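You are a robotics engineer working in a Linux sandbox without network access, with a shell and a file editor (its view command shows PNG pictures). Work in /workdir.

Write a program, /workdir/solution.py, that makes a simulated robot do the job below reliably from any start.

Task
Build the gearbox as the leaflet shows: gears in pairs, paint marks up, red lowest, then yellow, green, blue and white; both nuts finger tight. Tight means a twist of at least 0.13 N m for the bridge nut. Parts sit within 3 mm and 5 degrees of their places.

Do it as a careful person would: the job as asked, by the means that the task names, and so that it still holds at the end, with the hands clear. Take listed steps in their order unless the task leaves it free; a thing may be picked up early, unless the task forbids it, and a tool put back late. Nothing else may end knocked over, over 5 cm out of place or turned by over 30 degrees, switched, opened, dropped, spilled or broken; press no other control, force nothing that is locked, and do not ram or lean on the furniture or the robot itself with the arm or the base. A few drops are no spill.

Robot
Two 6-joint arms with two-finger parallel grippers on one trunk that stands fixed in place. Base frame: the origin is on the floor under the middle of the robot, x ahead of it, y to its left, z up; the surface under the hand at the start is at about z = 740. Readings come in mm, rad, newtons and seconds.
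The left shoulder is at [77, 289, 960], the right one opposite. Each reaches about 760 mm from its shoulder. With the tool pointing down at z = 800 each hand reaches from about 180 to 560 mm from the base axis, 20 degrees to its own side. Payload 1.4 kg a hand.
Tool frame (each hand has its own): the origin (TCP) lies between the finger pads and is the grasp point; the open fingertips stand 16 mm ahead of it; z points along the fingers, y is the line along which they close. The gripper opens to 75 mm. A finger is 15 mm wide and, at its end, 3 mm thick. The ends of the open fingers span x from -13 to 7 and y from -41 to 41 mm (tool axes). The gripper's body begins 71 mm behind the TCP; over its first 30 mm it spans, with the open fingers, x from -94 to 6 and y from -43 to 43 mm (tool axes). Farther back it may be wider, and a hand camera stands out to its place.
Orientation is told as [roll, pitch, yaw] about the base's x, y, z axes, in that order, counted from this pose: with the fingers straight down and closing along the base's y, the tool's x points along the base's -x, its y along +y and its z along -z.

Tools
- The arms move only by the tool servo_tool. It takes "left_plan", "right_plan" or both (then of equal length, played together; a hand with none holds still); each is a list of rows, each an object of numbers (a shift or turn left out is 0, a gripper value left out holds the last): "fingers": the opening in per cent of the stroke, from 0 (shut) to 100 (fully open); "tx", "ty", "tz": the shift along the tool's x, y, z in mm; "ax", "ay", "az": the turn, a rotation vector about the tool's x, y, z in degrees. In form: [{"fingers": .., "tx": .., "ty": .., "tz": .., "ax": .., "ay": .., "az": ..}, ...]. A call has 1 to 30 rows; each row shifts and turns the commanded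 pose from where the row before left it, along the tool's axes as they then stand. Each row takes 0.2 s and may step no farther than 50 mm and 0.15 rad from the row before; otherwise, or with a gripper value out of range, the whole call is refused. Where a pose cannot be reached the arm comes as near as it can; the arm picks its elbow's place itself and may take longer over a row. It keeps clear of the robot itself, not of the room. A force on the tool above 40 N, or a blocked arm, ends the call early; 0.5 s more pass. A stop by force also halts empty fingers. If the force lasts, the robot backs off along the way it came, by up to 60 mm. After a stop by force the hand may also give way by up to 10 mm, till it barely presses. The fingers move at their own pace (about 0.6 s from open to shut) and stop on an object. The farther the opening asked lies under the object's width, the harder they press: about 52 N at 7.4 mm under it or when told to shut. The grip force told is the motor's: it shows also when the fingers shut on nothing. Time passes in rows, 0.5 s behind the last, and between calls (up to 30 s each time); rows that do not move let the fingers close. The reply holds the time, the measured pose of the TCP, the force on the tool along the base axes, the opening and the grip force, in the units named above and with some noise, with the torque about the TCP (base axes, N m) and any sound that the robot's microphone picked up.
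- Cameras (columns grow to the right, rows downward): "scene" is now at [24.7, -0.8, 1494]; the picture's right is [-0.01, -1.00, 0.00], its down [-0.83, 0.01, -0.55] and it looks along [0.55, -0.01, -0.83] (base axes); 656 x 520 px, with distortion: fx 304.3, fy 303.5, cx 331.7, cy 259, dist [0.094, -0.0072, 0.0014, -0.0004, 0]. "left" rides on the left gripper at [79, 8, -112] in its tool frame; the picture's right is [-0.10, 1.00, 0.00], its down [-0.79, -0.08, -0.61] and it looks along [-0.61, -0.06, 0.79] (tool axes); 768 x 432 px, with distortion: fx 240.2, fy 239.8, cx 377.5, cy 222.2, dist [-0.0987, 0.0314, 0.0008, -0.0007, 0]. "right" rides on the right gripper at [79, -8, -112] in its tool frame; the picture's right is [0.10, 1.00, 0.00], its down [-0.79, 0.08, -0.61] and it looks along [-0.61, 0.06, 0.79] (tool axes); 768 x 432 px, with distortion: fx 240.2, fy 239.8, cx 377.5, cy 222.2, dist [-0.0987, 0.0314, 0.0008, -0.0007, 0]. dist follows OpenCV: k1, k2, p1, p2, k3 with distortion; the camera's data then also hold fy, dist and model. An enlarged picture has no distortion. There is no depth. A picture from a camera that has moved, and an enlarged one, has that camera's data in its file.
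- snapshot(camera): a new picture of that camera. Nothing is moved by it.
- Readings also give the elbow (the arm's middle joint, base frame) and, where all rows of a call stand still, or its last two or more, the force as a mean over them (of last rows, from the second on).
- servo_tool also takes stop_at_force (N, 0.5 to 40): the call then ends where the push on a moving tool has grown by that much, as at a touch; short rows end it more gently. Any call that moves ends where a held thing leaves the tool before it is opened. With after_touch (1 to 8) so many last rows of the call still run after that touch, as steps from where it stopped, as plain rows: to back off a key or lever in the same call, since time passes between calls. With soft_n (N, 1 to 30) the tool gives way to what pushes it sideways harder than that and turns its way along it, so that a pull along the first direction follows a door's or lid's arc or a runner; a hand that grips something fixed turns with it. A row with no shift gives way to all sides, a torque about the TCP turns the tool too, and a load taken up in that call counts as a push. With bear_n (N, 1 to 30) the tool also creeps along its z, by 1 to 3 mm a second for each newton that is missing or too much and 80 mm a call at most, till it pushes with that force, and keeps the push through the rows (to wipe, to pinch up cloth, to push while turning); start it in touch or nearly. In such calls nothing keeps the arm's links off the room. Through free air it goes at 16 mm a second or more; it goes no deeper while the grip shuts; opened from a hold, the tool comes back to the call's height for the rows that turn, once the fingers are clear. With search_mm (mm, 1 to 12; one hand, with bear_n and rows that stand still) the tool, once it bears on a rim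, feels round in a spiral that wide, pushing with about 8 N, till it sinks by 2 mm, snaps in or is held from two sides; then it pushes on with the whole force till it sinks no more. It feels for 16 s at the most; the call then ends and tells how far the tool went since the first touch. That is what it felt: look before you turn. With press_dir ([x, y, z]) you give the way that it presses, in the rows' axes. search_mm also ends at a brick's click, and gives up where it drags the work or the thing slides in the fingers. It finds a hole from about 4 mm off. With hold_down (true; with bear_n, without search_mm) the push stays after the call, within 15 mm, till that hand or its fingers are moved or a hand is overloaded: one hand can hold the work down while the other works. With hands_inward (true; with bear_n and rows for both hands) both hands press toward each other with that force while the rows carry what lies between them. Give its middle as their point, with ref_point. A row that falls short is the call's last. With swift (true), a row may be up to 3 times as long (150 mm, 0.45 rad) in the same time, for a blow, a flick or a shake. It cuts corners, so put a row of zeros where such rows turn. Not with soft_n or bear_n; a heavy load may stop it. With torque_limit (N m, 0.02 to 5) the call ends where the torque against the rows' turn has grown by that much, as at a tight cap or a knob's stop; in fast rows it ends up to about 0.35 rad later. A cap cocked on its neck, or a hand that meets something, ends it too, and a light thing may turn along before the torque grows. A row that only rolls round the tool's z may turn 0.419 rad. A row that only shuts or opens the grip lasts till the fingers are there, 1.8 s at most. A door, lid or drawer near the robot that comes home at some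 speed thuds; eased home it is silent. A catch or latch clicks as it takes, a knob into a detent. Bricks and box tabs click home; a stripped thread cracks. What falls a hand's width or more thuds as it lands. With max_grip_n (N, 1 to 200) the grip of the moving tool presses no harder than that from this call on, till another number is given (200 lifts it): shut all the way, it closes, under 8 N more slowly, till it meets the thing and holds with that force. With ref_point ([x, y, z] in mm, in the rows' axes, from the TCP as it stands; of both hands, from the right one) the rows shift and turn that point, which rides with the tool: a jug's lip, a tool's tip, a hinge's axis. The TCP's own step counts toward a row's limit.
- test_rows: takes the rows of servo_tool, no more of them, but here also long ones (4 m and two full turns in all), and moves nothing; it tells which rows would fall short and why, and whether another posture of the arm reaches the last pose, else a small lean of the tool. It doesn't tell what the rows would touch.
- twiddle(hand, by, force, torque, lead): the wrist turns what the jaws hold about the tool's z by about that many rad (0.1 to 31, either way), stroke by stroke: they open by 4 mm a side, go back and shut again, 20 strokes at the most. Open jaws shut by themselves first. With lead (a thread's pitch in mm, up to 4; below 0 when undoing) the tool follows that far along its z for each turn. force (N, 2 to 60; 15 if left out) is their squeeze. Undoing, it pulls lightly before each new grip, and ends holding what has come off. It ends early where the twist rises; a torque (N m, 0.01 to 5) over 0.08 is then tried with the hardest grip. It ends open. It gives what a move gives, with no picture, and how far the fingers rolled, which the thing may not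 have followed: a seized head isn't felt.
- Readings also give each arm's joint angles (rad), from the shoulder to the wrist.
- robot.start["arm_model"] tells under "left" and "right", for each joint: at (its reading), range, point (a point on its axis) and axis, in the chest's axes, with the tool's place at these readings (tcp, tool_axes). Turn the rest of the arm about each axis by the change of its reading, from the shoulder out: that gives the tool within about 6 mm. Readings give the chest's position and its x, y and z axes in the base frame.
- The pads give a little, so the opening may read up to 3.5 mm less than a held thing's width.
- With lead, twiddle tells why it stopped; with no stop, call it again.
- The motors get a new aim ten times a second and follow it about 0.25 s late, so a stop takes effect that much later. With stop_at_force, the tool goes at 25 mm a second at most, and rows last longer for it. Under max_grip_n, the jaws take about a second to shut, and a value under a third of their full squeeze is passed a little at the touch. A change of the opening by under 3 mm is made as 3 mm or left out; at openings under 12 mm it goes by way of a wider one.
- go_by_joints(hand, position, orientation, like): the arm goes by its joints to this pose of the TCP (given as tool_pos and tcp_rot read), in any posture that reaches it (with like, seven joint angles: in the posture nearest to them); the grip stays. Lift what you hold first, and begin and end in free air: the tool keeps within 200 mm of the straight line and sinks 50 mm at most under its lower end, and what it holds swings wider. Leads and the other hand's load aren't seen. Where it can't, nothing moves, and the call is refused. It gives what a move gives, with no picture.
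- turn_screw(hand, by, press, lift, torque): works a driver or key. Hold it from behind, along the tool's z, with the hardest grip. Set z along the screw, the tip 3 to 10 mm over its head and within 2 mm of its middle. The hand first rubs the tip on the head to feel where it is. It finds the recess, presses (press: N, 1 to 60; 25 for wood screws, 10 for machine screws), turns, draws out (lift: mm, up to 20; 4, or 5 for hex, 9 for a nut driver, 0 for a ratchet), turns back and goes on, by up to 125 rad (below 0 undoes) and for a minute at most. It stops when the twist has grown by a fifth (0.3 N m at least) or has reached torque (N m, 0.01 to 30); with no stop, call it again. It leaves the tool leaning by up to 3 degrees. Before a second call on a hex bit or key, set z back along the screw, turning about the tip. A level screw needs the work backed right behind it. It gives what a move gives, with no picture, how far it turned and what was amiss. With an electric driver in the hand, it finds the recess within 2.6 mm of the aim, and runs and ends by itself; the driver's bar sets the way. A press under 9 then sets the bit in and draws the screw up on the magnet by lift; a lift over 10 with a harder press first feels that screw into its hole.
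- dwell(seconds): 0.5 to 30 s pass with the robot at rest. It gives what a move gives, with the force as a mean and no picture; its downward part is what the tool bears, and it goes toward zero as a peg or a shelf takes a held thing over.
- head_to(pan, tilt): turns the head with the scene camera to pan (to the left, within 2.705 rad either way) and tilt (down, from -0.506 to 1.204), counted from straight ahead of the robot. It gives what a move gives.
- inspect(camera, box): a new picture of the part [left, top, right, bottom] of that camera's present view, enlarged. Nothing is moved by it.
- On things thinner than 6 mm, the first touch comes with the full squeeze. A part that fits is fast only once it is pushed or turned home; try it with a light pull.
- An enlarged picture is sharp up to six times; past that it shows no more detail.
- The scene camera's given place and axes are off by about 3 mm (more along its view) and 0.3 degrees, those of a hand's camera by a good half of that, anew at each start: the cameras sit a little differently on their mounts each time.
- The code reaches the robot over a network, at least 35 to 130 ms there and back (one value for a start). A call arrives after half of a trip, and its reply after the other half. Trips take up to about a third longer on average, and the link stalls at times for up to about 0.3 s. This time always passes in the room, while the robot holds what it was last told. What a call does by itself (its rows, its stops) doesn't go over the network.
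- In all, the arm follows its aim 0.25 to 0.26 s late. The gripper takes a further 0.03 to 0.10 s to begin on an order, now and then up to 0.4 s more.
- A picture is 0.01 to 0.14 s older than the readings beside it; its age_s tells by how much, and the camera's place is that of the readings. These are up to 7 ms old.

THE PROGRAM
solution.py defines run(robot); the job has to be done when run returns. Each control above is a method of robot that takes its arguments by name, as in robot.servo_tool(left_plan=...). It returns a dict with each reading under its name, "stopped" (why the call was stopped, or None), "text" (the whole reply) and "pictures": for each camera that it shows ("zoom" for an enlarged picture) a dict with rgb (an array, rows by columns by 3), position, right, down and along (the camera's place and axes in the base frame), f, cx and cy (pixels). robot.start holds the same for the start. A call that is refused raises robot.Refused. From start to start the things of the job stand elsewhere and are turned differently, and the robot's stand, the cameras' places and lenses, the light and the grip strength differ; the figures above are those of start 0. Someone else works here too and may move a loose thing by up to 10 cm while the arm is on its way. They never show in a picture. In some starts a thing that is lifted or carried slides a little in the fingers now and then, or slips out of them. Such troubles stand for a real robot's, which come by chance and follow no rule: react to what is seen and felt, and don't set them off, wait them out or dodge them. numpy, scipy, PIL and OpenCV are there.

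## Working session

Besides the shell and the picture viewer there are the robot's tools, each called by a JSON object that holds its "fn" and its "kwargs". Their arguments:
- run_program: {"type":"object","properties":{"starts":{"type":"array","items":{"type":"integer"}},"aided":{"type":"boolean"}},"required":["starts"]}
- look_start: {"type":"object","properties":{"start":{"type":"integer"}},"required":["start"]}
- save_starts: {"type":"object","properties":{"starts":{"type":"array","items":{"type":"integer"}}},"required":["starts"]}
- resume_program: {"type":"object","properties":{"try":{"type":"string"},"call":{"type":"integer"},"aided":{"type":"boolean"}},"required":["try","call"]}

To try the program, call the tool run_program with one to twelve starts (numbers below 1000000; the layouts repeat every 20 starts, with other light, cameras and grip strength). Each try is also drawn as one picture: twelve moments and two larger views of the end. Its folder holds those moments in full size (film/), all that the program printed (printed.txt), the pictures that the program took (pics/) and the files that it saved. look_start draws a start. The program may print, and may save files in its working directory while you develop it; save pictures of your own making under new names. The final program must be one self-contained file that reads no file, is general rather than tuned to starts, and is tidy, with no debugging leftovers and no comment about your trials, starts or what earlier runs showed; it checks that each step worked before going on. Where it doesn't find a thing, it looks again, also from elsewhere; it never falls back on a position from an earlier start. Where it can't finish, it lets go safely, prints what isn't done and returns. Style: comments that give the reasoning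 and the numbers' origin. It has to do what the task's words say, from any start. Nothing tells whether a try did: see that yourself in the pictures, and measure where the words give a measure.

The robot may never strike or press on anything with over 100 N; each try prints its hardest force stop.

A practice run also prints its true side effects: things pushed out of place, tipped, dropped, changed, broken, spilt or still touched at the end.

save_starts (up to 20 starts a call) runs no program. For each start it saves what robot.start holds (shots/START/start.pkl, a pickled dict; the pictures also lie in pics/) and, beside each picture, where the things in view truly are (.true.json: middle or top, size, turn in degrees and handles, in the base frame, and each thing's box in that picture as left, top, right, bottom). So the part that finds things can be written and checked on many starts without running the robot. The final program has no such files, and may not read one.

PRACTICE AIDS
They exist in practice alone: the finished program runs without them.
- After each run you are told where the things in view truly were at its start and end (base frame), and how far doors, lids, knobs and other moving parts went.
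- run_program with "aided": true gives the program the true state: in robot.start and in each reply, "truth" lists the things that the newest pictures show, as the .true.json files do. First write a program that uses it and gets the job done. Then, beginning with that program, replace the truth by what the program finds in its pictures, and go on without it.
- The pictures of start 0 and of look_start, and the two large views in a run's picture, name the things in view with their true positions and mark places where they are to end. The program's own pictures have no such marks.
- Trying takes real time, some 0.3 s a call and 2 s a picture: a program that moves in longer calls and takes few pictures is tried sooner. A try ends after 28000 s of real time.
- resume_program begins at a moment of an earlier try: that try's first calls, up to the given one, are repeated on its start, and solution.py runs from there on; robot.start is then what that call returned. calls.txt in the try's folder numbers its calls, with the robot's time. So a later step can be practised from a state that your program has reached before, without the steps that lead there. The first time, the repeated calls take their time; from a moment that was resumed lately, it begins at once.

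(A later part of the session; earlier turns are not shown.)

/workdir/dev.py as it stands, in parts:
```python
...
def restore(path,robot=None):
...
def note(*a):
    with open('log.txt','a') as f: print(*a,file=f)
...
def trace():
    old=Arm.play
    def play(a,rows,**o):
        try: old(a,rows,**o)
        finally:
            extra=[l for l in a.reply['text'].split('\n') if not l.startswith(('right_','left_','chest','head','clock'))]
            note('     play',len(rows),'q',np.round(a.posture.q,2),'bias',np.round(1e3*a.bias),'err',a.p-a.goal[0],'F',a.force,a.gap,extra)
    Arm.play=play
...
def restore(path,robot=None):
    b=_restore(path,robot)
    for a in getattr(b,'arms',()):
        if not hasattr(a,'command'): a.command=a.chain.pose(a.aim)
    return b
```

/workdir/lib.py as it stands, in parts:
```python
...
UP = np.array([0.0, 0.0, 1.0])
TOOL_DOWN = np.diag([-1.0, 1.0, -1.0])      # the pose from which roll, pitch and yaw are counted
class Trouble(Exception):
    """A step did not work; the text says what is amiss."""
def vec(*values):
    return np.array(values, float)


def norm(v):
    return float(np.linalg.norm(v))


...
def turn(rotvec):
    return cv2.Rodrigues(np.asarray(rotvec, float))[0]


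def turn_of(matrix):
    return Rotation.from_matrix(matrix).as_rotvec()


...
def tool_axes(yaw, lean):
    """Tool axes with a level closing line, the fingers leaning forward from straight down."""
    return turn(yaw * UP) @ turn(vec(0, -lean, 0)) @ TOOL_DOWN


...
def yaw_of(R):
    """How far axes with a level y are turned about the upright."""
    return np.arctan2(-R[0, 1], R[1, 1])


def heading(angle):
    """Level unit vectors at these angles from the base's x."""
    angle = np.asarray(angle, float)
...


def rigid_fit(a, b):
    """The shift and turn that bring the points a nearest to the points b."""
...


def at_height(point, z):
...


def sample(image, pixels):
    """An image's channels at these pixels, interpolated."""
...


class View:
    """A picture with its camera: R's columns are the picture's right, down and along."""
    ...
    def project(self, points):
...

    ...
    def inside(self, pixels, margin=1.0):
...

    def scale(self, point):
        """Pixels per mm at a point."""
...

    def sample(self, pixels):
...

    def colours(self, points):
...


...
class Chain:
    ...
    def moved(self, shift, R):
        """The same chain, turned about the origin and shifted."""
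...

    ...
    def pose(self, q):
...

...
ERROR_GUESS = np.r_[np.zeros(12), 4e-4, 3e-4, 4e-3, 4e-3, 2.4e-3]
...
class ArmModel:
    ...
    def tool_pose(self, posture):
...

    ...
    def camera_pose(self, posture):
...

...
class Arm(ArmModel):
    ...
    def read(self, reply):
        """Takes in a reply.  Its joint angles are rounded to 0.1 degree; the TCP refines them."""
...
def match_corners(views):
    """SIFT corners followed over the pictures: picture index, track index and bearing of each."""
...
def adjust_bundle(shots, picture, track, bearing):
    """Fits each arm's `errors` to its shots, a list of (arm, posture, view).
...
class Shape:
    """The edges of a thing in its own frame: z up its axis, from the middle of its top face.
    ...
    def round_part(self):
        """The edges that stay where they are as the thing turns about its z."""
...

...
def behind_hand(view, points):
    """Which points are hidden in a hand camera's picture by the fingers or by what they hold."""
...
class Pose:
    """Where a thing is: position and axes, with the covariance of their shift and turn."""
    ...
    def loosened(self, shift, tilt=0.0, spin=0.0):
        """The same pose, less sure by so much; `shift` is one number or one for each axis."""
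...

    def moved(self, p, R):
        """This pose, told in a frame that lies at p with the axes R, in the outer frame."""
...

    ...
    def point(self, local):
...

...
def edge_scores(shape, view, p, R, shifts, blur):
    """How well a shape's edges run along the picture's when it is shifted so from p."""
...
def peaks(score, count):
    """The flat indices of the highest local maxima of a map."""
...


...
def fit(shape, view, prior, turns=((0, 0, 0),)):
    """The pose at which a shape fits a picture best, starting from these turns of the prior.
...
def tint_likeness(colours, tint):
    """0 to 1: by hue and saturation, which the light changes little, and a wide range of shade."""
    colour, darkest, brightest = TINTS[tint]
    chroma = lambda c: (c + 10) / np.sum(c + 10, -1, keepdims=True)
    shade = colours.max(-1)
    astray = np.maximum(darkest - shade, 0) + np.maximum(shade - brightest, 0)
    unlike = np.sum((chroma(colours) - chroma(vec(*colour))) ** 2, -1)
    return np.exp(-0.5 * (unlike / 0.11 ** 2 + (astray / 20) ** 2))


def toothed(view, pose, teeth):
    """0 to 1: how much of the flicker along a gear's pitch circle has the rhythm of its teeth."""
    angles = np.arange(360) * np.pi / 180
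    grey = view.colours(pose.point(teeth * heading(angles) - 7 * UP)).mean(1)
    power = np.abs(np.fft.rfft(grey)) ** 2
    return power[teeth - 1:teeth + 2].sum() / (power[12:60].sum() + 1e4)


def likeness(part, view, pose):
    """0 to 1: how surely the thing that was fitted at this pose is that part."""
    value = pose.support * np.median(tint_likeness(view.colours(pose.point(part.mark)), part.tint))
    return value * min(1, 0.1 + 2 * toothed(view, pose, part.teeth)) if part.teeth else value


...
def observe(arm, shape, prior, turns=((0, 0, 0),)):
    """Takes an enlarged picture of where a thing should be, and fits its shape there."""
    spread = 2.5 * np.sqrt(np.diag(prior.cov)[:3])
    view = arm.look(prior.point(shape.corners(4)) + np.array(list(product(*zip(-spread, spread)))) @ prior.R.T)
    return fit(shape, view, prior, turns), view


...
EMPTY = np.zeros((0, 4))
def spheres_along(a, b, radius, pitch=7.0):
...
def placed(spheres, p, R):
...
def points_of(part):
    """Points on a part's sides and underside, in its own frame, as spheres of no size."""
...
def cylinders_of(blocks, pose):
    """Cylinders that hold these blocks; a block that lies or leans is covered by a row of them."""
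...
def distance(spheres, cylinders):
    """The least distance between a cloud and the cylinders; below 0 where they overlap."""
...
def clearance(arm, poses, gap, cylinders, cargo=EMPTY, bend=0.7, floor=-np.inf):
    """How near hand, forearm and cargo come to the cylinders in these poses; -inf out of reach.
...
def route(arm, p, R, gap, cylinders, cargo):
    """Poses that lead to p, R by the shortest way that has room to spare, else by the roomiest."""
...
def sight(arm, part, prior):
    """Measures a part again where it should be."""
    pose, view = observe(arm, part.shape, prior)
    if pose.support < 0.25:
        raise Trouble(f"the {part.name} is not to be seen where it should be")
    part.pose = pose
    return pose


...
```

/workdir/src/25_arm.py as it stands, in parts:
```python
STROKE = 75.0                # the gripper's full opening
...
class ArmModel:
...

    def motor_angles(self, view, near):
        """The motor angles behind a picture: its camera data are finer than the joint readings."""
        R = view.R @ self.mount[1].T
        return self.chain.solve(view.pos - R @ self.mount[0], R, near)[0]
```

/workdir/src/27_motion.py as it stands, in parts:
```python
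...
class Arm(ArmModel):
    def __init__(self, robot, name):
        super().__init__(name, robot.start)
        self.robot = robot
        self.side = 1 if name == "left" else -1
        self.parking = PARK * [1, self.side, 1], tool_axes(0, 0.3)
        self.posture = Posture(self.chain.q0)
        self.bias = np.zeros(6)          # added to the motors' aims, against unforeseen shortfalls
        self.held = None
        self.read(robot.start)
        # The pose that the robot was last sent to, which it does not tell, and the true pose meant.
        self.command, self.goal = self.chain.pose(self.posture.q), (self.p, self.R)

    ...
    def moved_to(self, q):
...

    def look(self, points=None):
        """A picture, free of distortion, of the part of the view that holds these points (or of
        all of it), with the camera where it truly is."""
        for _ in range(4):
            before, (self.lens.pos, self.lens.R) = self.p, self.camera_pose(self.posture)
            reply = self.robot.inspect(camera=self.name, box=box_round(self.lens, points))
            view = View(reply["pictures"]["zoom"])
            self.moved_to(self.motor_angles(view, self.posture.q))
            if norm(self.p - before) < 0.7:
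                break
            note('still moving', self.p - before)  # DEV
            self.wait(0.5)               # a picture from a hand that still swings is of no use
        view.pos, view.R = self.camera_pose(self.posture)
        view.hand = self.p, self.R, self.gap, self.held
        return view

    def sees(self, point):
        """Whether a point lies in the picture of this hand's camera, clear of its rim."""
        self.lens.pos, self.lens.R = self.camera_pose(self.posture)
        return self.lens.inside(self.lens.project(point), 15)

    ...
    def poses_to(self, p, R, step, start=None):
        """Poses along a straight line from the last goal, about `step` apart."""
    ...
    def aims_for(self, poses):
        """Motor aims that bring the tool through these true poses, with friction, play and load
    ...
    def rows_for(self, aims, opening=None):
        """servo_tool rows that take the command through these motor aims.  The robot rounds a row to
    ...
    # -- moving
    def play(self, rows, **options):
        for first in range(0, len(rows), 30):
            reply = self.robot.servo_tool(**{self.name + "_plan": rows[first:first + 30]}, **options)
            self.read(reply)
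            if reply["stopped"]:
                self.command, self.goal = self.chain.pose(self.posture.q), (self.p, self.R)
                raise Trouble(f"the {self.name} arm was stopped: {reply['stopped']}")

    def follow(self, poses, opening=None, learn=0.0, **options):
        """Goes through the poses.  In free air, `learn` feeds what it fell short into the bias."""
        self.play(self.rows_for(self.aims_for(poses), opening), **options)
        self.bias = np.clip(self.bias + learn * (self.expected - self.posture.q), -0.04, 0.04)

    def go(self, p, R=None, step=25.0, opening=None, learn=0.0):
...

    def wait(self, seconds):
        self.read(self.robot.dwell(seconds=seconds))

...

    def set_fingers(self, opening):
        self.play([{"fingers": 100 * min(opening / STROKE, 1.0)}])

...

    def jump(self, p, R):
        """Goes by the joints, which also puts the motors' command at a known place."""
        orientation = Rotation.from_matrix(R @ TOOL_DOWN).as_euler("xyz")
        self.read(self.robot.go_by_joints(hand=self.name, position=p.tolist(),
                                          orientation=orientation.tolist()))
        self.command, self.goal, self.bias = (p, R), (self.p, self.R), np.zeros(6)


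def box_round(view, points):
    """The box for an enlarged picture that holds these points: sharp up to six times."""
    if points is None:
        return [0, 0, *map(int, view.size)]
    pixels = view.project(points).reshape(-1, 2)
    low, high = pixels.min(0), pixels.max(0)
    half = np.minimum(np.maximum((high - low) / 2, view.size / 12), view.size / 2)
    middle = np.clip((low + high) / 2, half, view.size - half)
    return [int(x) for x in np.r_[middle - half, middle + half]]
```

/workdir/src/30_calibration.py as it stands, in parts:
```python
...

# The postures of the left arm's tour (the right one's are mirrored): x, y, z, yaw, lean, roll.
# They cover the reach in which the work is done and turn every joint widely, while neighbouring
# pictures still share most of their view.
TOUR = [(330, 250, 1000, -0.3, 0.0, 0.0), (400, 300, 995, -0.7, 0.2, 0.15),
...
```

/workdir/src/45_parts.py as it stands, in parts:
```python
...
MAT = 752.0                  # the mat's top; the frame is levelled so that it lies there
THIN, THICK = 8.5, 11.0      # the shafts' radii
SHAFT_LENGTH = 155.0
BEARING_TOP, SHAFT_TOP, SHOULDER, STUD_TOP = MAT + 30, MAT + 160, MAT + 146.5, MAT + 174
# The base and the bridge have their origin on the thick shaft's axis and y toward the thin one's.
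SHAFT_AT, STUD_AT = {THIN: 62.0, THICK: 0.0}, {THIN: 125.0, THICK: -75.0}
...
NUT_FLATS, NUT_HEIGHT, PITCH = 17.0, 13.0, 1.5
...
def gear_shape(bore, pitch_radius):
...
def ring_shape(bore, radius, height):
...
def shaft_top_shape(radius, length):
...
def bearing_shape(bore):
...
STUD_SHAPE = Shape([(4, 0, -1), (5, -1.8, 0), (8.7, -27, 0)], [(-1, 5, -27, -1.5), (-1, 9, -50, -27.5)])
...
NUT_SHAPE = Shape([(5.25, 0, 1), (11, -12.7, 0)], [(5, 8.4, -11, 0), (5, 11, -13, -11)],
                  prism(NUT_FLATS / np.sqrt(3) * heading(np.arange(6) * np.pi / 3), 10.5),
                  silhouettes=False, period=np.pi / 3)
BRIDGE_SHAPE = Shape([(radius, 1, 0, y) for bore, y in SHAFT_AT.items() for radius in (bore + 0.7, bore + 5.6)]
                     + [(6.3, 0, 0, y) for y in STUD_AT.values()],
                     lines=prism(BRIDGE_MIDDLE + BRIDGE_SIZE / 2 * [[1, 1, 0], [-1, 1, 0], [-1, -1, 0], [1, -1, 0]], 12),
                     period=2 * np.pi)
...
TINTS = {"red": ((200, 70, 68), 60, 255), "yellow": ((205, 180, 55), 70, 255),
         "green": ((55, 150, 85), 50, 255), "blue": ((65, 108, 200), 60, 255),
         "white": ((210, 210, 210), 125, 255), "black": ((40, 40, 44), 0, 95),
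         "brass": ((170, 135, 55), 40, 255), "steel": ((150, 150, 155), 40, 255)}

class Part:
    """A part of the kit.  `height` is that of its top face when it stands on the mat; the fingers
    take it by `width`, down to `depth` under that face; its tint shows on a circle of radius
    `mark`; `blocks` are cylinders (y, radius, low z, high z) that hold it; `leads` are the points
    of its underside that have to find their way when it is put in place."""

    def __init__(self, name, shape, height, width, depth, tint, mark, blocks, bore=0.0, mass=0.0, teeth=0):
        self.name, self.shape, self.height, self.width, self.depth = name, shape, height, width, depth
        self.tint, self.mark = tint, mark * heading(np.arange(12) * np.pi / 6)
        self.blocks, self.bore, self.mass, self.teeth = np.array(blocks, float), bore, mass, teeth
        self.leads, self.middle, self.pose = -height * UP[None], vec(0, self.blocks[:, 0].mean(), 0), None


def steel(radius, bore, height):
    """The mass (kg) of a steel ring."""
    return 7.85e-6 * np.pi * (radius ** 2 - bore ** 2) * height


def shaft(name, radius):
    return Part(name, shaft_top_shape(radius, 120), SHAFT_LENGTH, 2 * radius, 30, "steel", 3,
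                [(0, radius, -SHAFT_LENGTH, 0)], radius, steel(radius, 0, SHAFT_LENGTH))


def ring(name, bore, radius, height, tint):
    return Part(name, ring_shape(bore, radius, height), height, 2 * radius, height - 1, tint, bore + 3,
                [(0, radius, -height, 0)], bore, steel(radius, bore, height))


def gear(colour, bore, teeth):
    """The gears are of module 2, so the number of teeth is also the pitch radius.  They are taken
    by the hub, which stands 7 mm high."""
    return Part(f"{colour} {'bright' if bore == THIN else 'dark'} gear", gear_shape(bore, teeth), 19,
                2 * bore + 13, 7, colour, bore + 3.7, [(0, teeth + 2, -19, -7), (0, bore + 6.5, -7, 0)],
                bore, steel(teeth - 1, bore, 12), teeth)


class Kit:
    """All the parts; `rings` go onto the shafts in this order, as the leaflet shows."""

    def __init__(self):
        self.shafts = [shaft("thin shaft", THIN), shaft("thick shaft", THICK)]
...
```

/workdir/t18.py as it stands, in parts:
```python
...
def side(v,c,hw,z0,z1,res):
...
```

{"fn": "run_program", "kwargs": {"starts": [10,29]}}

```text
start 10: the program ran to its end; ended at 185 s after 134 calls; force stops 0; side effects: none; picture: runs/038_start10/film.png
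truly, at the start (base frame, mm): thin gear shaft middle [590.0, 225.0, 829.0], turned -90.0 degrees; small thrust collar middle [360.0, 65.0, 756.0], turned -90.0 degrees; red marked bright gear middle [495.0, 240.0, 761.0], turned -90.0 degrees; yellow marked bright gear middle [375.0, 150.0, 761.0], turned -90.0 degrees; green marked bright gear middle [585.0, 150.0, 761.0], turned -90.0 degrees; blue marked bright gear middle [485.0, 160.0, 761.0], turned -90.0 degrees; white marked bright gear middle [390.0, 250.0, 761.0], turned -90.0 degrees; small shaft sleeve middle [355.0, 0.0, 758.0], turned -90.0 degrees; thick gear shaft middle [590.0, -295.0, 829.0], turned -90.0 degrees; large thrust collar middle [360.0, -125.0, 756.0], turned -90.0 degrees; red marked dark gear middle [375.0, -225.0, 761.0], turned -90.0 degrees; yellow marked dark gear middle [510.0, -355.0, 761.0], turned -90.0 degrees; green marked dark gear middle [490.0, -235.0, 761.0], turned -90.0 degrees; blue marked dark gear middle [395.0, -345.0, 761.0], turned -90.0 degrees; white marked dark gear middle [587.0, -210.0, 761.0], turned -90.0 degrees; large shaft sleeve middle [355.0, -60.0, 758.0], turned -90.0 degrees
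truly, at the end (base frame, mm): thin gear shaft middle [590.0, 225.0, 829.0], turned -90.0 degrees; small thrust collar middle [360.0, 65.0, 756.0], turned -90.0 degrees; red marked bright gear middle [495.0, 240.0, 761.0], turned -90.0 degrees; yellow marked bright gear middle [375.0, 150.0, 761.0], turned -90.0 degrees; green marked bright gear middle [585.0, 150.0, 761.0], turned -90.0 degrees; blue marked bright gear middle [485.0, 160.0, 761.0], turned -90.0 degrees; white marked bright gear middle [390.0, 250.0, 761.0], turned -90.0 degrees; small shaft sleeve middle [355.0, 0.0, 758.0], turned -90.0 degrees; thick gear shaft middle [590.0, -295.0, 829.0], turned -90.0 degrees; large thrust collar middle [360.0, -125.0, 756.0], turned -90.0 degrees; red marked dark gear middle [375.0, -225.0, 761.0], turned -90.0 degrees; yellow marked dark gear middle [510.0, -355.0, 761.0], turned -90.0 degrees; green marked dark gear middle [490.0, -235.0, 761.0], turned -90.0 degrees; blue marked dark gear middle [395.0, -345.0, 761.0], turned -90.0 degrees; white marked dark gear middle [587.0, -210.0, 761.0], turned -90.0 degrees; large shaft sleeve middle [355.0, -60.0, 758.0], turned -90.0 degrees

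start 29: the program ran to its end; ended at 181 s after 143 calls; force stops 0; side effects: none; picture: runs/038_start29/film.png
truly, at the start (base frame, mm): thin gear shaft middle [590.0, 225.0, 829.0], turned -90.0 degrees; small thrust collar middle [360.0, 65.0, 756.0], turned -90.0 degrees; red marked bright gear middle [495.0, 240.0, 761.0], turned -90.0 degrees; yellow marked bright gear middle [375.0, 150.0, 761.0], turned -90.0 degrees; green marked bright gear middle [585.0, 150.0, 761.0], turned -90.0 degrees; blue marked bright gear middle [485.0, 160.0, 761.0], turned -90.0 degrees; white marked bright gear middle [390.0, 250.0, 761.0], turned -90.0 degrees; small shaft sleeve middle [355.0, 0.0, 758.0], turned -90.0 degrees; thick gear shaft middle [590.0, -295.0, 829.0], turned -90.0 degrees; large thrust collar middle [360.0, -125.0, 756.0], turned -90.0 degrees; red marked dark gear middle [375.0, -225.0, 761.0], turned -90.0 degrees; yellow marked dark gear middle [510.0, -355.0, 761.0], turned -90.0 degrees; green marked dark gear middle [490.0, -235.0, 761.0], turned -90.0 degrees; blue marked dark gear middle [395.0, -345.0, 761.0], turned -90.0 degrees; white marked dark gear middle [587.0, -210.0, 761.0], turned -90.0 degrees; large shaft sleeve middle [355.0, -60.0, 758.0], turned -90.0 degrees
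truly, at the end (base frame, mm): thin gear shaft middle [590.0, 225.0, 829.0], turned -90.0 degrees; small thrust collar middle [360.0, 65.0, 756.0], turned -90.0 degrees; red marked bright gear middle [495.0, 240.0, 761.0], turned -90.0 degrees; yellow marked bright gear middle [375.0, 150.0, 761.0], turned -90.0 degrees; green marked bright gear middle [585.0, 150.0, 761.0], turned -90.0 degrees; blue marked bright gear middle [485.0, 160.0, 761.0], turned -90.0 degrees; white marked bright gear middle [390.0, 250.0, 761.0], turned -90.0 degrees; small shaft sleeve middle [355.0, 0.0, 758.0], turned -90.0 degrees; thick gear shaft middle [590.0, -295.0, 829.0], turned -90.0 degrees; large thrust collar middle [360.0, -125.0, 756.0], turned -90.0 degrees; red marked dark gear middle [375.0, -225.0, 761.0], turned -90.0 degrees; yellow marked dark gear middle [510.0, -355.0, 761.0], turned -90.0 degrees; green marked dark gear middle [490.0, -235.0, 761.0], turned -90.0 degrees; blue marked dark gear middle [395.0, -345.0, 761.0], turned -90.0 degrees; white marked dark gear middle [587.0, -210.0, 761.0], turned -90.0 degrees; large shaft sleeve middle [355.0, -60.0, 758.0], turned -90.0 degrees
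```

```bash
cd /workdir && cat > t_m2.py <<'E'
exec(open('off.py').read())
for run in ('038_start10','038_start29'):
    arms,out=restore(f'runs/{run}/d.pkl')
    m=match_corners([o[-1] for o in out])
    print(run,'moves between reply and dwell',np.round([norm(a.chain.pose(q1.q)[0]-a.chain.pose(q2.q)[0]) for a,q1,q2,q3,v in out],1))
    for k in (1,2,3):
        for a in arms: a.errors=ERROR_GUESS.copy()
        shots=[(o[0],o[k],o[4]) for o in out]
        px=adjust_bundle(shots,*m);pos,R,_,_=adjust_bundle.dev
        for a in arms:
            d=[];e=[];t=[]
            for i,(b,po,v) in enumerate(shots):
                if b is a:
                    p,Rm=a.camera_pose(po);d.append(pos[i]-p);e.append(turn_of(R[i]@Rm.T));tp=a.tool_pose(po)[0]
                    t.append(d[-1]+np.cross(e[-1],tp-p))
            print(['','reply','dwell','picture'][k],a.name,'px %.3f'%px,'cam',np.std(d,0),'rot',1e3*np.std(e,0),'tcp',np.std(t,0),np.degrees(a.errors[:6]),a.errors[6:9])
E
python3 t_m2.py
```

```text
038_start10 moves between reply and dwell [0.5 0.1 0.1 0.1 0.4 0.1 0.1 0.2 0.5 0.1 0.2 0.1 0.2 1.  0.5 0.1 0.1 0.2 0.1 0.1 0.1 1.2 0.2 0.2 0.7 0.2 0.1 1.4 1.  0.2 0.3 0.3 1.2 0.3 0.1 0.5 0.1 0.5]
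reply left px 0.139 cam [0.17 0.19 0.1 ] rot [1.03 0.95 0.84] tcp [0.23 0.29 0.17] [ 1.36  0.73  0.09 -2.26 -0.06 -1.01] [-1.43  1.8  -0.84]
reply right px 0.139 cam [0.21 0.21 0.2 ] rot [1.26 0.93 1.65] tcp [0.24 0.37 0.23] [-1.18  0.75  0.25  0.98  0.34 -0.29] [-1.69 -1.45  1.1 ]
dwell left px 0.138 cam [0.15 0.15 0.1 ] rot [0.96 0.9  0.69] tcp [0.21 0.23 0.16] [ 1.33  0.81  0.05 -2.27 -0.09 -1.02] [-0.99  1.88 -0.52]
dwell right px 0.138 cam [0.2  0.19 0.19] rot [0.98 0.78 0.68] tcp [0.24 0.28 0.22] [-1.23  0.78  0.22  0.96  0.36 -0.38] [-1.35 -1.44  1.03]
picture left px 0.139 cam [0.22 0.22 0.08] rot [0.93 0.9  1.07] tcp [0.25 0.31 0.14] [ 1.33  0.8   0.09 -2.3  -0.09 -1.05] [-0.97  1.41 -0.32]
picture right px 0.139 cam [0.2  0.23 0.15] rot [0.98 0.83 0.92] tcp [0.24 0.35 0.18] [-1.25  0.72  0.34  0.89  0.39 -0.37] [-1.41 -1.42  1.04]
038_start29 moves between reply and dwell [0.4 0.1 0.1 0.4 1.5 0.2 0.4 0.3 0.6 0.1 0.5 0.  0.1 0.2 0.5 0.1 0.3 0.  0.1 0.2 0.2 2.1 0.3 0.2 0.3 0.1 0.1 0.5 0.2 0.1 0.  0.2 0.2 0.8 0.1 0.2 0.3 0.1]
reply left px 0.146 cam [0.21 0.22 0.17] rot [1.19 1.62 1.46] tcp [0.36 0.35 0.27] [-0.94  0.4   0.11  3.32 -0.27  1.5 ] [ 1.25 -0.64 -0.8 ]
reply right px 0.146 cam [0.22 0.18 0.2 ] rot [1.05 1.36 1.  ] tcp [0.31 0.29 0.27] [ 0.06  0.07  0.35  1.05 -2.12 -2.92] [ 0.7  -1.42 -1.77]
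dwell left px 0.145 cam [0.17 0.15 0.15] rot [1.19 1.31 0.73] tcp [0.29 0.27 0.22] [-0.94  0.49  0.05  3.3  -0.3   1.47] [ 1.28 -0.6  -0.55]
dwell right px 0.145 cam [0.14 0.14 0.14] rot [0.9  0.93 0.59] tcp [0.22 0.23 0.17] [-0.    0.12  0.3   1.06 -2.08 -2.94] [ 1.04 -1.31 -1.72]
picture left px 0.146 cam [0.2  0.19 0.16] rot [1.26 1.4  0.92] tcp [0.28 0.3  0.26] [-0.9   0.39  0.04  3.33 -0.25  1.49] [ 0.95 -1.03 -0.43]
picture right px 0.146 cam [0.16 0.18 0.19] rot [0.9  0.96 0.76] tcp [0.22 0.27 0.23] [-0.02  0.07  0.33  1.1  -2.08 -2.96] [ 1.18 -1.42 -1.36]
```

```bash
cd /workdir && for r in 27 28 29; do grep -B1 '^seated' runs/029_start$r/log.txt | grep -v '^--' | awk '/obs/{printf "%s %s ", $2,$3} /seated/{$1="";printf "%s | ", $0}'; echo; done; sed -n '/== thin/,/== small collar/p' runs/029_start28/log.txt | cut -c1-150; cat showlog.py; du -sh runs; df -h . | tail -1
```

```text
35 0.58  [-0.46 -1.4 0.44] | 40 0.27  [-1.02 1.05 0.58] | 45 0.56  [-0.08 -0.61 -0.68] | 50 0.33  [-0.28 0.53 -0.35] | 55 0.54  [ 0.42 -0.67 0.06] | 61 0.69  [ 0.21 -0.12 -0.26] | 66 0.58  [-0.17 -0.21 -0.76] | 72 0.71  [-0.23 0.12 -0.17] | 78 0.61  [-0.25 -0.23 -0.71] | 84 0.70  [ 0.62 -0.34 -0.29] | 91 0.43  [-0.43 -0.39 -0.18] | 97 0.77  [-0.11 0.17 0.04] | 102 0.56  [ 0.23 0.44 -0.33] | 107 0.64  [-0.1 0.46 -0.08] | 
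36 0.57  [-1.36 -0.99 -0.4 ] | 41 0.52  [-0.46 0.12 0.23] | 46 0.38  [-1. -1. -0.45] | 52 0.54  [-0.13 -0.07 0.01] | 57 0.40  [-1.77 -1.56 -0.2 ] | 62 0.53  [0.34 0.02 0.49] | 67 0.36  [-1.19 -0.97 -0.35] | 72 0.42  [-0.02 0.12 0.42] | 77 0.45  [-0. -1.65 -0.03] | 82 0.73  [ 0.02 -0.45 -0.14] | 87 0.47  [ 0.15 -0.42 -0.15] | 92 0.80  [-0.14 -0.14 -0.26] | 97 0.49  [ 0.84 0.98 -0.37] | 102 0.50  [0.35 0.61 0.5 ] | 
37 0.52  [-2.39 -0.87 -0.73] | 42 0.51  [-0.57 -0.85 -0.01] | 48 0.47  [-1.24 -0.38 -0.45] | 54 0.61  [0.16 0.48 0.7 ] | 59 0.44  [-2.97 -1.1 -0.52] | 64 0.74  [-0.16 -0.17 0.11] | 69 0.49  [-0.86 -0.98 -0.91] | 74 0.75  [ 0.1 -0.74 -0.18] | 79 0.50  [-0.63 -0.41 -0.69] | 85 0.70  [-0.46 0.22 0.63] | 91 0.38  [-1.49 -0.18 -0.47] | 96 0.80  [-0.25 0.24 0.23] | 101 0.46  [-0.64 -1.1 -0.13] | 106 0.52  [-0.77 0.44 0.12] | 
== thin shaft 30
checkpoint cp122
plan left 7.5 lean 0.45 yaws [-0.14 -0.63]
  obs 18 0.69 [598.06 230.11 906.02] d [-3.72 -2.68 -0.98] [-0.09  0.09  0.  ] t 127
   at err [ 0.66  0.05 -1.17] rot [ 0.28  0.01 -0.12] F [ 3.  -1.   2.1] gap 32.9
  obs 19 0.59 [598.99 230.5  954.93] d [0.38 0.54 0.25] [-0.02  0.34  0.02] t 133
  obs 20 0.84 [600.75 229.81 799.82] d [ 2.67 -0.64 -0.11] [-0.26 -0.55 -0.05] t 133
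held thin shaft [-0.48  0.67  0.94] [ 0.25 -0.25 -0.03] gap 16.3
  obs 21 0.77 [482.3   13.32 781.27] d [-1.21  0.25 -0.73] [0.16 0.26 0.  ] t 142
  obs 22 0.57 [483.48  13.42 976.16] d [-0.03 -0.28  0.22] [  0.47   0.22 -27.5 ] t 142
  obs 23 0.84 [484.18  13.98 821.17] d [ 0.97 -0.81  0.  ] [  0.25  -0.2  -27.54] t 142
held thin shaft [-0.12  0.14  0.1 ] [-0.    0.05  0.01] gap 16.3
line_up 0.1 at 10
   lower err [ 0.24 -0.03  2.49] rot [-0.28 -0.28  0.05] F [ 1.6 -1.4 -1.7] gap 16.3
   lower err [0.35 0.19 4.44] rot [-0.28 -0.37  0.05] F [ 0.8 -1.1 -0.3] gap 16.3
  obs 24 0.75 [483.65  12.66 911.68] d [ 1.36 -0.65  0.41] [-0.14  0.44  0.  ] t 153
== thick shaft 38
checkpoint cp158
plan right 7.5 lean 0.45 yaws [-0.    0.53]
  obs 25 0.67 [ 598.25 -289.68  906.77] d [-1.63  4.29 -0.26] [-0.08  0.27  0.  ] t 162
   at err [-0.62 -0.23 -6.09] rot [-0.11  0.41  0.03] F [4.5 0.8 0.9] gap 38.0
  obs 26 0.65 [ 598.78 -290.23  949.62] d [-0.04 -0.45  0.41] [ 0.    0.23 -0.01] t 168
  obs 27 0.68 [ 597.96 -290.04  794.65] d [-0.2   0.19  0.04] [ 0.07  0.26 -0.01] t 168
held thick shaft [-0.75 -0.46 -0.38] [-0.09  0.14 -0.02] gap 21.6
  obs 28 0.71 [484.6  -50.92 781.82] d [ 1.21 -1.32 -0.18] [-0.03  0.06  0.  ] t 171
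  obs 29 0.63 [484.12 -47.82 974.26] d [-0.05 -0.07  0.01] [-0.08  0.45 31.05] t 171
  obs 30 0.58 [483.81 -47.62 819.24] d [ 0.78  0.71 -0.03] [ 0.08  0.11 31.03] t 171
held thick shaft [ 0.02 -0.01  0.13] [-0.   -0.02  0.03] gap 21.6
line_up 0.6 at 11
   lower err [-0.93  0.04  3.33] rot [ 0.15 -0.24  0.03] F [-0.1 -0.4 -2.1] gap 21.6
   lower err [-0.72  0.04  4.13] rot [ 0.12 -0.25  0.09] F [ 0.9  1.6 -1.9] gap 21.6
  obs 31 0.62 [485.95 -49.09 912.7 ] d [1.35 1.82 0.88] [-0.16  0.34  0.  ] t 181
== small collar 40
import sys,glob,cv2
from plot import grid
F=sorted(glob.glob(sys.argv[1]+'/obs/*.jpg'));print(len(F))
sel=[]
for a in sys.argv[2:]:
    if '-' in a: x,y=map(int,a.split('-'));sel+=range(x,y+1)
    else: sel.append(int(a))
grid([cv2.imread(F[i-1]) for i in sel if i<=len(F)],4)
2.0G	runs
/dev/vda        252G  3.5G   78G   5% /
```

```bash
cd /workdir && cp -r src src_v1 && cat ed.py && cat > p1.py <<'E'
from ed import *
# ---- arm
s=open('src/25_arm.py').read();s=s[:s.index('\n    def motor_angles')];open('src/25_arm.py','w').write(s)
s=open('src/27_motion.py').read()
a=s.index('    def look(');b=s.index('    def sees(')
s=s[:a]+'''    def rest(self):
        """Waits till the arm has stopped swinging."""
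        for _ in range(6):
            if self.still:
                break
            before = self.p
            self.read(self.robot.dwell(seconds=0.5))
            self.still = norm(self.p - before) < 0.5
            if not self.still: note('still moving', self.p - before)  # DEV

    def look(self, points=None):
        """A picture, free of distortion, of the part of the view that holds these points (or of
        all of it), with the camera where it truly is."""
        self.rest()
        self.lens.pos, self.lens.R = self.camera_pose(self.posture)
        view = View(self.robot.inspect(camera=self.name, box=box_round(self.lens, points))["pictures"]["zoom"])
        view.pos, view.R, view.hand = self.lens.pos, self.lens.R, (self.p, self.R, self.gap, self.held)
        return view

'''+s[b:]
s=s.replace('''        self.held = None
        self.read(robot.start)''','''        self.held, self.still = None, False
        self.read(robot.start)''')
s=s.replace('''    def play(self, rows, **options):
''','''    def play(self, rows, **options):
        self.still = False
''')
s=s.replace('''        """Goes through the poses.  In free air, `learn` feeds what it fell short into the bias."""
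        self.play(self.rows_for(self.aims_for(poses), opening), **options)
''','''        """Goes through the poses, and stands for two rows, so that the reading is of an arm at rest.
        In free air, `learn` feeds what it fell short into the bias."""
        self.play(self.rows_for(self.aims_for(poses), opening) + [{"tz": 0.0}] * 2, **options)
''')
a=s.index('    def wait(');b=s.index('    def set_fingers(')
s=s[:a]+s[b:]
a=s.index('    def jump(');b=s.index('\n\ndef box_round')
s=s[:a]+'''    def anchor(self):
        """Goes to the parking pose by the joints, which puts the motors' command at a known place."""
        (p, R), angles = self.parking, self.reply[f"{self.name}_joint angles"]
        orientation = Rotation.from_matrix(R @ TOOL_DOWN).as_euler("xyz")
        self.read(self.robot.go_by_joints(hand=self.name, position=p.tolist(), orientation=orientation.tolist(),
                                          like=list(angles)))
        if self.reply["stopped"]:
            raise Trouble(f"the {self.name} arm was stopped: {self.reply['stopped']}")
        self.command, self.goal, self.bias, self.still = (p, R), (self.p, self.R), np.zeros(6), False
'''+s[b:]
open('src/27_motion.py','w').write(s)

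s=open('src/30_calibration.py').read()
s=s[:s.index('\n\n# The postures of the left arm')]
open('src/30_calibration.py','w').write(s)

# ---- parts
s=open('src/45_parts.py').read()
a=s.index('class Part:')
s=s[:a]+'''class Part:
    """A part of the kit.  `height` is that of its top face when it stands on the mat; the fingers
    take it by `width`, down to `depth` under that face; its tint shows on a circle of radius
    `mark`; `blocks` are cylinders (y, radius, low z, high z) that hold it; `leads` are the points
    of its underside that have to find their way when it is put in place."""

    def __init__(self, name, shape, height, width, depth, tint, mark, blocks, bore=0.0, mass=0.0, teeth=0):
        self.name, self.shape, self.height, self.width, self.depth = name, shape, height, width, depth
        self.tint, self.mark = tint, mark * heading(np.arange(12) * np.pi / 6)
        self.blocks, self.bore, self.mass, self.teeth = np.array(blocks, float), bore, mass, teeth
        self.leads, self.middle = -height * UP[None], vec(0, self.blocks[:, 0].mean(), 0)
        self.pose, self.placed = None, False

    def belongs(self, onto, station, level, seated=None):
        """Tells its place in the gearbox: on which other part, at which y of the base, with its top
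        at which height, and the edges that it shows there."""
        self.onto, self.station, self.level, self.seated = onto, station, level, seated or self.shape
        return self

    def outline(self):
        return self.seated if self.placed else self.shape


def steel(radius, bore, height):
    """The mass (kg) of a steel ring."""
    return 7.85e-6 * np.pi * (radius ** 2 - bore ** 2) * height


def ring(name, bore, radius, height, tint):
    return Part(name, ring_shape(bore, radius, height), height, 2 * radius, height - 1, tint, bore + 3,
                [(0, radius, -height, 0)], bore, steel(radius, bore, height))


def gear(name, bore, teeth, tint):
    """The gears are of module 2, so the number of teeth is also the pitch radius.  They are taken
    by the hub, which stands 7 mm high."""
    return Part(name, gear_shape(bore, teeth), 19, 2 * bore + 13, 7, tint, bore + 3.7,
                [(0, teeth + 2, -19, -7), (0, bore + 6.5, -7, 0)], bore, steel(teeth - 1, bore, 12), teeth)


def side_of_kit(bore, size, finish):
    """The bearing, shaft, rings, stud and nut of one side of the gearbox, from the bottom up."""
    bearing = Part(f"{size} bearing", bearing_shape(bore), BEARING_TOP - MAT, 0, 0, "black", bore + 6.5,
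                   [(0, bore + 18.5, -30, 0)], bore).belongs(None, SHAFT_AT[bore], BEARING_TOP)
    shaft = Part(f"{size} shaft", shaft_top_shape(bore, 120), SHAFT_LENGTH, 2 * bore, 30, "steel", 3,
                 [(0, bore, -SHAFT_LENGTH, 0)], bore, steel(bore, 0, SHAFT_LENGTH))
    shaft.belongs(bearing, SHAFT_AT[bore], SHAFT_TOP, shaft_top_shape(bore, 12))
    rings = [ring(f"{size} collar", bore, bore + 8, 8, "brass"),
             *(gear(f"{tint} {finish} gear", bore, teeth if bore == THIN else 62 - teeth, tint)
               for tint, teeth in (("red", 18), ("yellow", 22), ("green", 26), ("blue", 30), ("white", 34))),
             ring(f"{size} sleeve", bore, bore + 5.5, 12, "black")]
    for part, level in zip(rings, BEARING_TOP + np.cumsum([part.height for part in rings])):
        hiding = [*part.shape.tubes, (-1, bore + 1, 0, SHAFT_TOP - level)]
        part.belongs(shaft, SHAFT_AT[bore], level, Shape(part.shape.rims, hiding, silhouettes=False))
    stud = Part(f"stud by the {size} shaft", STUD_SHAPE, STUD_TOP - MAT, 0, 0, "steel", 2,
                [(0, 5, -50, 0), (0, 9, -STUD_TOP + MAT, SHOULDER - STUD_TOP)]).belongs(None, STUD_AT[bore], STUD_TOP)
    nut = Part(f"nut by the {size} shaft", NUT_SHAPE, NUT_HEIGHT, NUT_FLATS, 9, "brass", 7, [(0, 11, -13, 0)],
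               mass=0.02).belongs(stud, STUD_AT[bore], BRIDGE_TOP + NUT_HEIGHT)
    bearing.placed = stud.placed = True      # they are of a piece with the base
    return bearing, shaft, rings, stud, nut


class Kit:
    """All the parts; `order` is that in which the leaflet has them put in place."""

    def __init__(self):
        self.bearings, self.shafts, rings, self.studs, self.nuts = zip(side_of_kit(THIN, "thin", "bright"),
                                                                       side_of_kit(THICK, "thick", "dark"))
        self.rings = [part for pair in zip(*rings) for part in pair]
        self.gears = [part for part in self.rings if part.teeth]
        self.bridge = Part("bridge", BRIDGE_SHAPE, 12, 44, 11, "brass", THICK + 3.2,
                           [(y, 24, -12, 0) for y in np.linspace(-72, 122, 11)], mass=0.27).belongs(None, 0, BRIDGE_TOP)
        self.bridge.leads = np.array([(0, y, -12) for y in STUD_AT.values()])
        self.order = [*self.shafts, *self.rings, self.bridge, *self.nuts]
        self.parts = [*self.bearings, *self.studs, *self.order]
'''
s=s.replace('''BEARING_TOP, SHAFT_TOP, SHOULDER, STUD_TOP = MAT + 30, MAT + 160, MAT + 146.5, MAT + 174
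''','''BEARING_TOP, SHAFT_TOP, STUD_TOP = MAT + 30, MAT + 160, MAT + 174
SHOULDER, BRIDGE_TOP = MAT + 146.5, MAT + 158.5      # the bridge lies on the posts' shoulders
''')
open('src/45_parts.py','w').write(s)
E
python3 p1.py
cat > src/50_survey.py <<'E'


# ------------------------------------------------------------------------------------------------
# Finding the parts.  A tile is a picture and the area (x0, x1, y0, y1) of the table that it shows.
# ------------------------------------------------------------------------------------------------
TABLE = (280, 660, -450, 450)        # all of the table that the hands reach


def tint_likeness(colours, tint):
    """0 to 1: by hue and saturation, which the light changes little, and a wide range of shade."""
    colour, darkest, brightest = TINTS[tint]
    chroma = lambda c: (c + 10) / np.sum(c + 10, -1, keepdims=True)
    shade = colours.max(-1)
    astray = np.maximum(darkest - shade, 0) + np.maximum(shade - brightest, 0)
    unlike = np.sum((chroma(colours) - chroma(vec(*colour))) ** 2, -1)
    return np.exp(-0.5 * (unlike / 0.11 ** 2 + (astray / 20) ** 2))


def toothed(view, pose, teeth):
    """0 to 1: how much of the flicker along a gear's pitch circle has the rhythm of its teeth."""
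    angles = np.arange(360) * np.pi / 180
    grey = view.colours(pose.point(teeth * heading(angles) - 7 * UP)).mean(1)
    power = np.abs(np.fft.rfft(grey)) ** 2
    return power[teeth - 1:teeth + 2].sum() / (power[12:60].sum() + 1e4)


def likeness(part, view, pose, by_teeth=False):
    """0 to 1: how surely the thing that was fitted at this pose is that part."""
    value = pose.support * np.median(tint_likeness(view.colours(pose.point(part.mark)), part.tint))
    return value * min(1, 0.1 + 2 * toothed(view, pose, part.teeth)) if by_teeth and part.teeth else value


def search(part, tiles):
    """Where pictures show a part standing upright, as (pose, picture), the likeliest first.  The tint
    picks the places at which the edges are tried."""
    step, shape, rough, found = 1.5, part.outline(), [], []
    for view, area in tiles:
        x, y = np.mgrid[area[0]:area[1]:step, area[2]:area[3]:step]
        places = np.dstack([x, y, np.full_like(x, part.level if part.placed else MAT + part.height)])
        middle, pixels = places.mean((0, 1)), view.project(places[:, :, None] + part.mark[::3])
        likely = (tint_likeness(view.sample(pixels), part.tint).mean(-1) > 0.4) & view.inside(pixels).all(-1)
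        score = np.full(x.shape, -1.0)
        score[likely] = edge_scores(shape.round_part(), view, middle, np.eye(3),
                                    places[likely] - middle, step * view.scale(middle))
        rough += [(score.flat[i], view, places.reshape(-1, 3)[i]) for i in peaks(score, 5)]
    for _, view, p in sorted(rough, key=lambda r: -r[0])[:10]:
        turns = [turn(spin * UP) for spin in np.arange(0, shape.period or 0.01, 0.05)]
        R = max(turns, key=lambda R: edge_scores(shape, view, p, R, np.zeros(3), step * view.scale(p)))
        pose = fit(shape, view, Pose(p, R, (1.5, 1.5, 0.3), 0.005, 0.1))
        found.append((likeness(part, view, pose, by_teeth=True), Pose(pose.p, pose.R), view))
    return [(pose, view) for value, pose, view in sorted(found, key=lambda f: -f[0]) if value > 0.3]


def areas(rows, columns):
    xs, ys = np.linspace(*TABLE[:2], rows + 1), np.linspace(*TABLE[2:], columns + 1)
    return [(*xs[i:i + 2], *ys[j:j + 2]) for i, j in product(range(rows), range(columns))]


def scene_tiles(robot, rows, columns, pan=0.0, tilt=1.0):
    """The table in so many enlarged pictures of the scene camera."""
    robot.head_to(pan=pan, tilt=tilt)
    lens, tiles = View(robot.snapshot(camera="scene")["pictures"]["scene"]), []
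    for area in areas(rows, columns):
        corners = list(product(area[:2] + vec(-25, 25), area[2:] + vec(-25, 25), (MAT, SHAFT_TOP + 5)))
        tiles.append((View(robot.inspect(camera="scene", box=box_round(lens, corners))["pictures"]["zoom"]), area))
    return tiles


def hand_tiles(arm):
    """What a hand's camera shows well of the table, in areas small enough to be seen from one angle."""
    view, cells = arm.look(), areas(4, 9)
    middles = np.array([(np.mean(cell[:2]), np.mean(cell[2:]), MAT + 15) for cell in cells])
    shown = view.inside(view.project(middles), 20) & ~behind_hand(view, middles)
    return [(view, cell) for cell, middle, seen in zip(cells, middles, shown) if seen and view.scale(middle) > 0.55]


def observe(arm, shape, prior, turns=((0, 0, 0),)):
    """Takes an enlarged picture of where a thing should be, and fits its shape there."""
    spread = 2.5 * np.sqrt(np.diag(prior.cov)[:3])
    view = arm.look(prior.point(shape.corners(4)) + np.array(list(product(*zip(-spread, spread)))) @ prior.R.T)
    return fit(shape, view, prior, turns), view


def sight(arm, part, prior, shape=None, turns=((0, 0, 0),)):
    """Measures a part where it should be; what does not show is looked at again from higher up."""
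    for rise in (0, 15):
        if rise:
            arm.go(arm.goal[0] + rise * UP, step=8)
        pose, view = observe(arm, shape or part.outline(), prior, turns)
        note('   like', part.name, '%.2f' % likeness(part, view, pose))  # DEV
        if likeness(part, view, pose) > 0.22:
            part.pose = pose
            return pose
    raise Trouble(f"the {part.name} is not to be seen where it should be")
E
cat > src/60_bench.py <<'E'


# ------------------------------------------------------------------------------------------------
# The bench: the robot with what it knows of the things before it.
# ------------------------------------------------------------------------------------------------
# The base's plate and the feet of its posts, as blocks.
BASE_BLOCKS = ([(y, radius, 0, 6) for y, radius in ((0, 58), (62, 45), (-40, 42), (95, 35))]
               + [(y, radius, 0, top) for y in STUD_AT.values() for radius, top in ((27, 6), (16, 22))])
# Poses of the left hand (the right one's are mirrored): x, y, z, yaw, lean, roll.  The tour covers the
# reach in which the work is done and turns every joint widely, while neighbouring pictures still
# share most of their view.  The lookouts show the mat, also behind the gearbox.
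TOUR = [(330, 250, 1000, -0.3, 0.0, 0.0), (400, 300, 995, -0.7, 0.2, 0.15),
        (480, 250, 995, -0.9, 0.45, 0.0), (510, 200, 995, -0.3, 0.5, -0.15),
        (460, 60, 1000, -0.55, 0.5, 0.0), (400, 20, 1000, 0.0, 0.35, 0.15),
        (350, 0, 995, 0.4, 0.15, 0.0), (330, 100, 1060, -0.2, 0.3, -0.2),
        (260, 150, 1000, -0.6, -0.1, 0.0), (270, 40, 900, 0.0, 0.1, 0.1),
        (290, 120, 860, -0.4, 0.4, 0.0), (280, 280, 860, -0.2, 0.1, -0.2),
        (300, 380, 900, -0.8, 0.3, 0.2), (300, 350, 1000, 0.2, 0.0, 0.0)]
LOOKOUTS = [(490, 230, 975, -0.9, 0.3, 0.0), (440, 150, 975, 0.5, 0.2, 0.0)]


def station(arm, x, y, z, yaw, lean, roll):
    return vec(x, arm.side * y, z), tool_axes(arm.side * yaw, lean) @ turn(vec(arm.side * roll, 0, 0))


def line_through(small, large):
    """The base's axes, from a point on its thin side and one on its thick side."""
    return turn(np.arctan2(large[0] - small[0], small[1] - large[1]) * UP)


class Bench:
    def __init__(self, robot):
        self.robot, self.kit = robot, Kit()
        self.arms = [Arm(robot, name) for name in ("left", "right")]
        self.cups, self.spots, self.calibrated = [], [], False

    # -- where things are
    def base(self):
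        """The base's pose by its studs: its place by the better seen, its line by both."""
        R = line_through(*(stud.pose.p for stud in self.kit.studs))
        stud = min(self.kit.studs, key=lambda stud: np.trace(stud.pose.cov[:3, :3]))
        return Pose(at_height(stud.pose.p - stud.station * R[:, 1], MAT), R)

    def seat(self, part):
        """The pose that a part is to have in the gearbox."""
        base = self.base()
        return Pose(at_height((part.onto.pose if part.onto else base).p, part.level), base.R)

    def cylinders(self, *without):
        found = self.cups + cylinders_of(BASE_BLOCKS, self.base())
        for part in self.kit.parts:
            if part.pose and part not in without:
                found = found + cylinders_of(part.blocks, part.pose)
        return np.array(found)

    # -- moving about
    def around(self, arm):
        """What an arm has to keep clear of, and the cargo that it has to keep clear."""
        if not arm.held:
            return self.cylinders(), EMPTY
        return self.cylinders(arm.held.part), placed(points_of(arm.held.part), arm.held.pose.p, arm.held.pose.R)

    def travel(self, arm, p, R, opening=None, learn=0.6):
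        """Takes the hand, and what it holds, to a pose by a free way."""
        arm.follow(route(arm, p, R, max(arm.gap, opening or 0), *self.around(arm)), opening, learn)

    def park(self, arm):
        self.travel(arm, *arm.parking, learn=0.0)
        arm.anchor()

    # -- looking round
    def in_sight(self, view, point, *without):
        """Whether no other known thing stands at a point, or between it and a camera."""
        return distance(spheres_along(point - 4 * UP, view.pos, 2, 4), self.cylinders(*without)) > 0

    def still_there(self, part, tiles):
        """False unless a part shows where it was, or is hidden there."""
        if part.pose is None:
            return False
        view = min(tiles, key=lambda tile: abs(np.mean(tile[1][2:]) - part.pose.p[1]))[0]
        if not part.placed and not self.in_sight(view, part.pose.p, part):
            return True
        pose = fit(part.outline(), view, Pose(part.pose.p, part.pose.R, (2.5, 2.5, 0.3), 0.005, 0.03))
        self.dev.append('%.2f' % likeness(part, view, pose))  # DEV
        return likeness(part, view, pose) > 0.25

    def looks(self):
        """Tiles of the whole table, from one place after another."""
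        yield scene_tiles(self.robot, 2, 3)
        yield scene_tiles(self.robot, 2, 3, 0.35, 0.85)
        for arm in self.arms if self.calibrated else ():
            tiles = []
            for lookout in LOOKOUTS:
                self.travel(arm, *station(arm, *lookout), opening=STROKE)
                tiles += hand_tiles(arm)
            self.park(arm)
            yield tiles

    def find_base(self, marks, tiles):
        """Finds the base by its two bearings or shafts, and puts all that is on it there."""
        for (small, _), (large, _) in product(*(search(mark, tiles) for mark in marks)):
            if abs(norm((small.p - large.p)[:2]) - SHAFT_AT[THIN]) < 3:
                R = line_through(small.p, large.p)
                for part in self.kit.parts:
                    if part.placed:
                        part.pose = Pose(at_height(large.p + part.station * R[:, 1], part.level), R, 3)
                note('base found', large.p, np.degrees(yaw_of(R)))  # DEV
                return True
        return False

    def survey(self):
        """Makes sure that the base and the loose parts are where they were, for someone may move them,
        and looks for those that are not; a part that is not found has no pose.  The arms are parked."""
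        marks = [shaft if shaft.placed else shaft.onto for shaft in self.kit.shafts]
        loose = [part for part in self.kit.order if not part.placed]
        tiles, looks = scene_tiles(self.robot, 1, 2), self.looks()
        self.dev = []  # DEV
        gone = [part for part in marks + loose if not self.still_there(part, tiles)]
        note('there', ' '.join(self.dev), 'gone', [part.name for part in gone][:4])  # DEV
        adrift = any(mark in gone for mark in marks)
        for part in loose:
            part.pose = None if part in gone else part.pose
        while (adrift or not all(part.pose for part in loose)) and (tiles := next(looks, None)):
            adrift = adrift and not self.find_base(marks, tiles)
            for part in loose:
                if marks[0].pose and not part.pose:
                    part.pose = next((pose for pose, view in search(part, tiles) if self.in_sight(view, pose.p)), None)
                    if self.calibrated: note('found', part.name, part.pose and part.pose.p)  # DEV
        if not marks[0].pose:
            raise Trouble("the base is not to be found")

    # -- getting ready
    def prepare(self):
        """Finds the parts, and calibrates the arms."""
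        for arm in self.arms:
            arm.anchor()
        self.survey()
        self.cups = [(*shaft.pose.p[:2], 17, MAT + 21) for shaft in self.kit.shafts if shaft.pose]
        self.spots = [at_height(ring.pose.p, MAT) for ring in self.kit.rings if ring.pose]     # sure to be on the mat
        shots = [shot for arm in self.arms for shot in self.tour(arm)]
        adjust_bundle(shots, *match_corners([view for _, _, view in shots]))
        self.level_frame(shots)
        self.calibrated = True

    def tour(self, arm):
        """Takes an arm round its tour and returns its shots.  As yet the hand may be 20 mm from where
        it is reckoned, so the low poses are raised till they have ample room."""
        shots = []
        for p, R in (station(arm, *pose) for pose in TOUR):
            while p[2] < 980 and clearance(arm, arm.poses_to(p, R, 20), STROKE, self.cylinders(), bend=0.3) < 30:
                p = p + 20 * UP
                note('tour raised', p)  # DEV
            arm.go(p, R, step=35)
            view = arm.look()
            shots.append((arm, arm.posture, view))
        self.park(arm)
        return shots

    def move_frame(self, shift, R):
        for arm in self.arms:
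            arm.links = arm.links.moved(shift, R)
            arm.moved_to(arm.posture.q)
            arm.goal = arm.p, arm.R

    def level_frame(self, shots):
        """Turns and shifts the arms' common frame, which the bundle adjustment leaves up to some degrees
        off, so that the gears lie where the survey has them: on a level mat."""
        # The TCP's readings are right to some millimetres, which is good enough to find the gears by.
        self.move_frame(*rigid_fit([arm.tool_pose(posture)[0] for arm, posture, _ in shots],
                                   [arm.chain.pose(posture.q)[0] for arm, posture, _ in shots]))
        seen = {}
        for arm in self.arms:
            for lookout in LOOKOUTS:
                self.travel(arm, *station(arm, *lookout))
                for gear in self.kit.gears:
                    if gear.pose and arm.side * gear.pose.p[1] > 0 and arm.sees(gear.pose.p):
                        prior = seen.get(gear, Pose(gear.pose.p, shift=(7, 7, 4))).loosened(0.5, 0.01)
                        pose, view = observe(arm, gear.shape, prior)
                        note(gear.name, '%.2f' % likeness(gear, view, pose, True), pose.p - gear.pose.p, np.degrees(turn_of(pose.R)))  # DEV
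                        if likeness(gear, view, pose, by_teeth=True) > 0.3:
                            seen[gear] = pose
            self.park(arm)
        if len(seen) < 5:
            raise Trouble("the hand cameras show too few gears to level the frame by")
        shift, R = rigid_fit([pose.p for pose in seen.values()], [gear.pose.p for gear in seen])
        self.move_frame(shift, R)
        note('level', np.degrees(turn_of(R)), np.array([shift + R @ pose.p - gear.pose.p for gear, pose in seen.items()]).T)  # DEV
E
python3 --version
```

```text
def sub(f,a,b,n=1):
    f='/workdir/src/'+[x for x in __import__('os').listdir('/workdir/src') if x.startswith(f)][0]
    s=open(f).read();assert s.count(a)>=1,(f,a);open(f,'w').write(s.replace(a,b) if n==0 else s.replace(a,b,n))
def redef(f,name,text):
    """replace a top-level def/class by name"""
    import re
    f='/workdir/src/'+[x for x in __import__('os').listdir('/workdir/src') if x.startswith(f)][0]
    s=open(f).read();m=re.search(r'^(def|class) '+name+r'\b',s,re.M);assert m,name
    e=re.search(r'\n\n\n(?=\S)',s[m.start():]);end=m.start()+e.start()+1 if e else len(s)
    open(f,'w').write(s[:m.start()]+text.strip('\n')+'\n'+s[end:])
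Python 3.13.15
```

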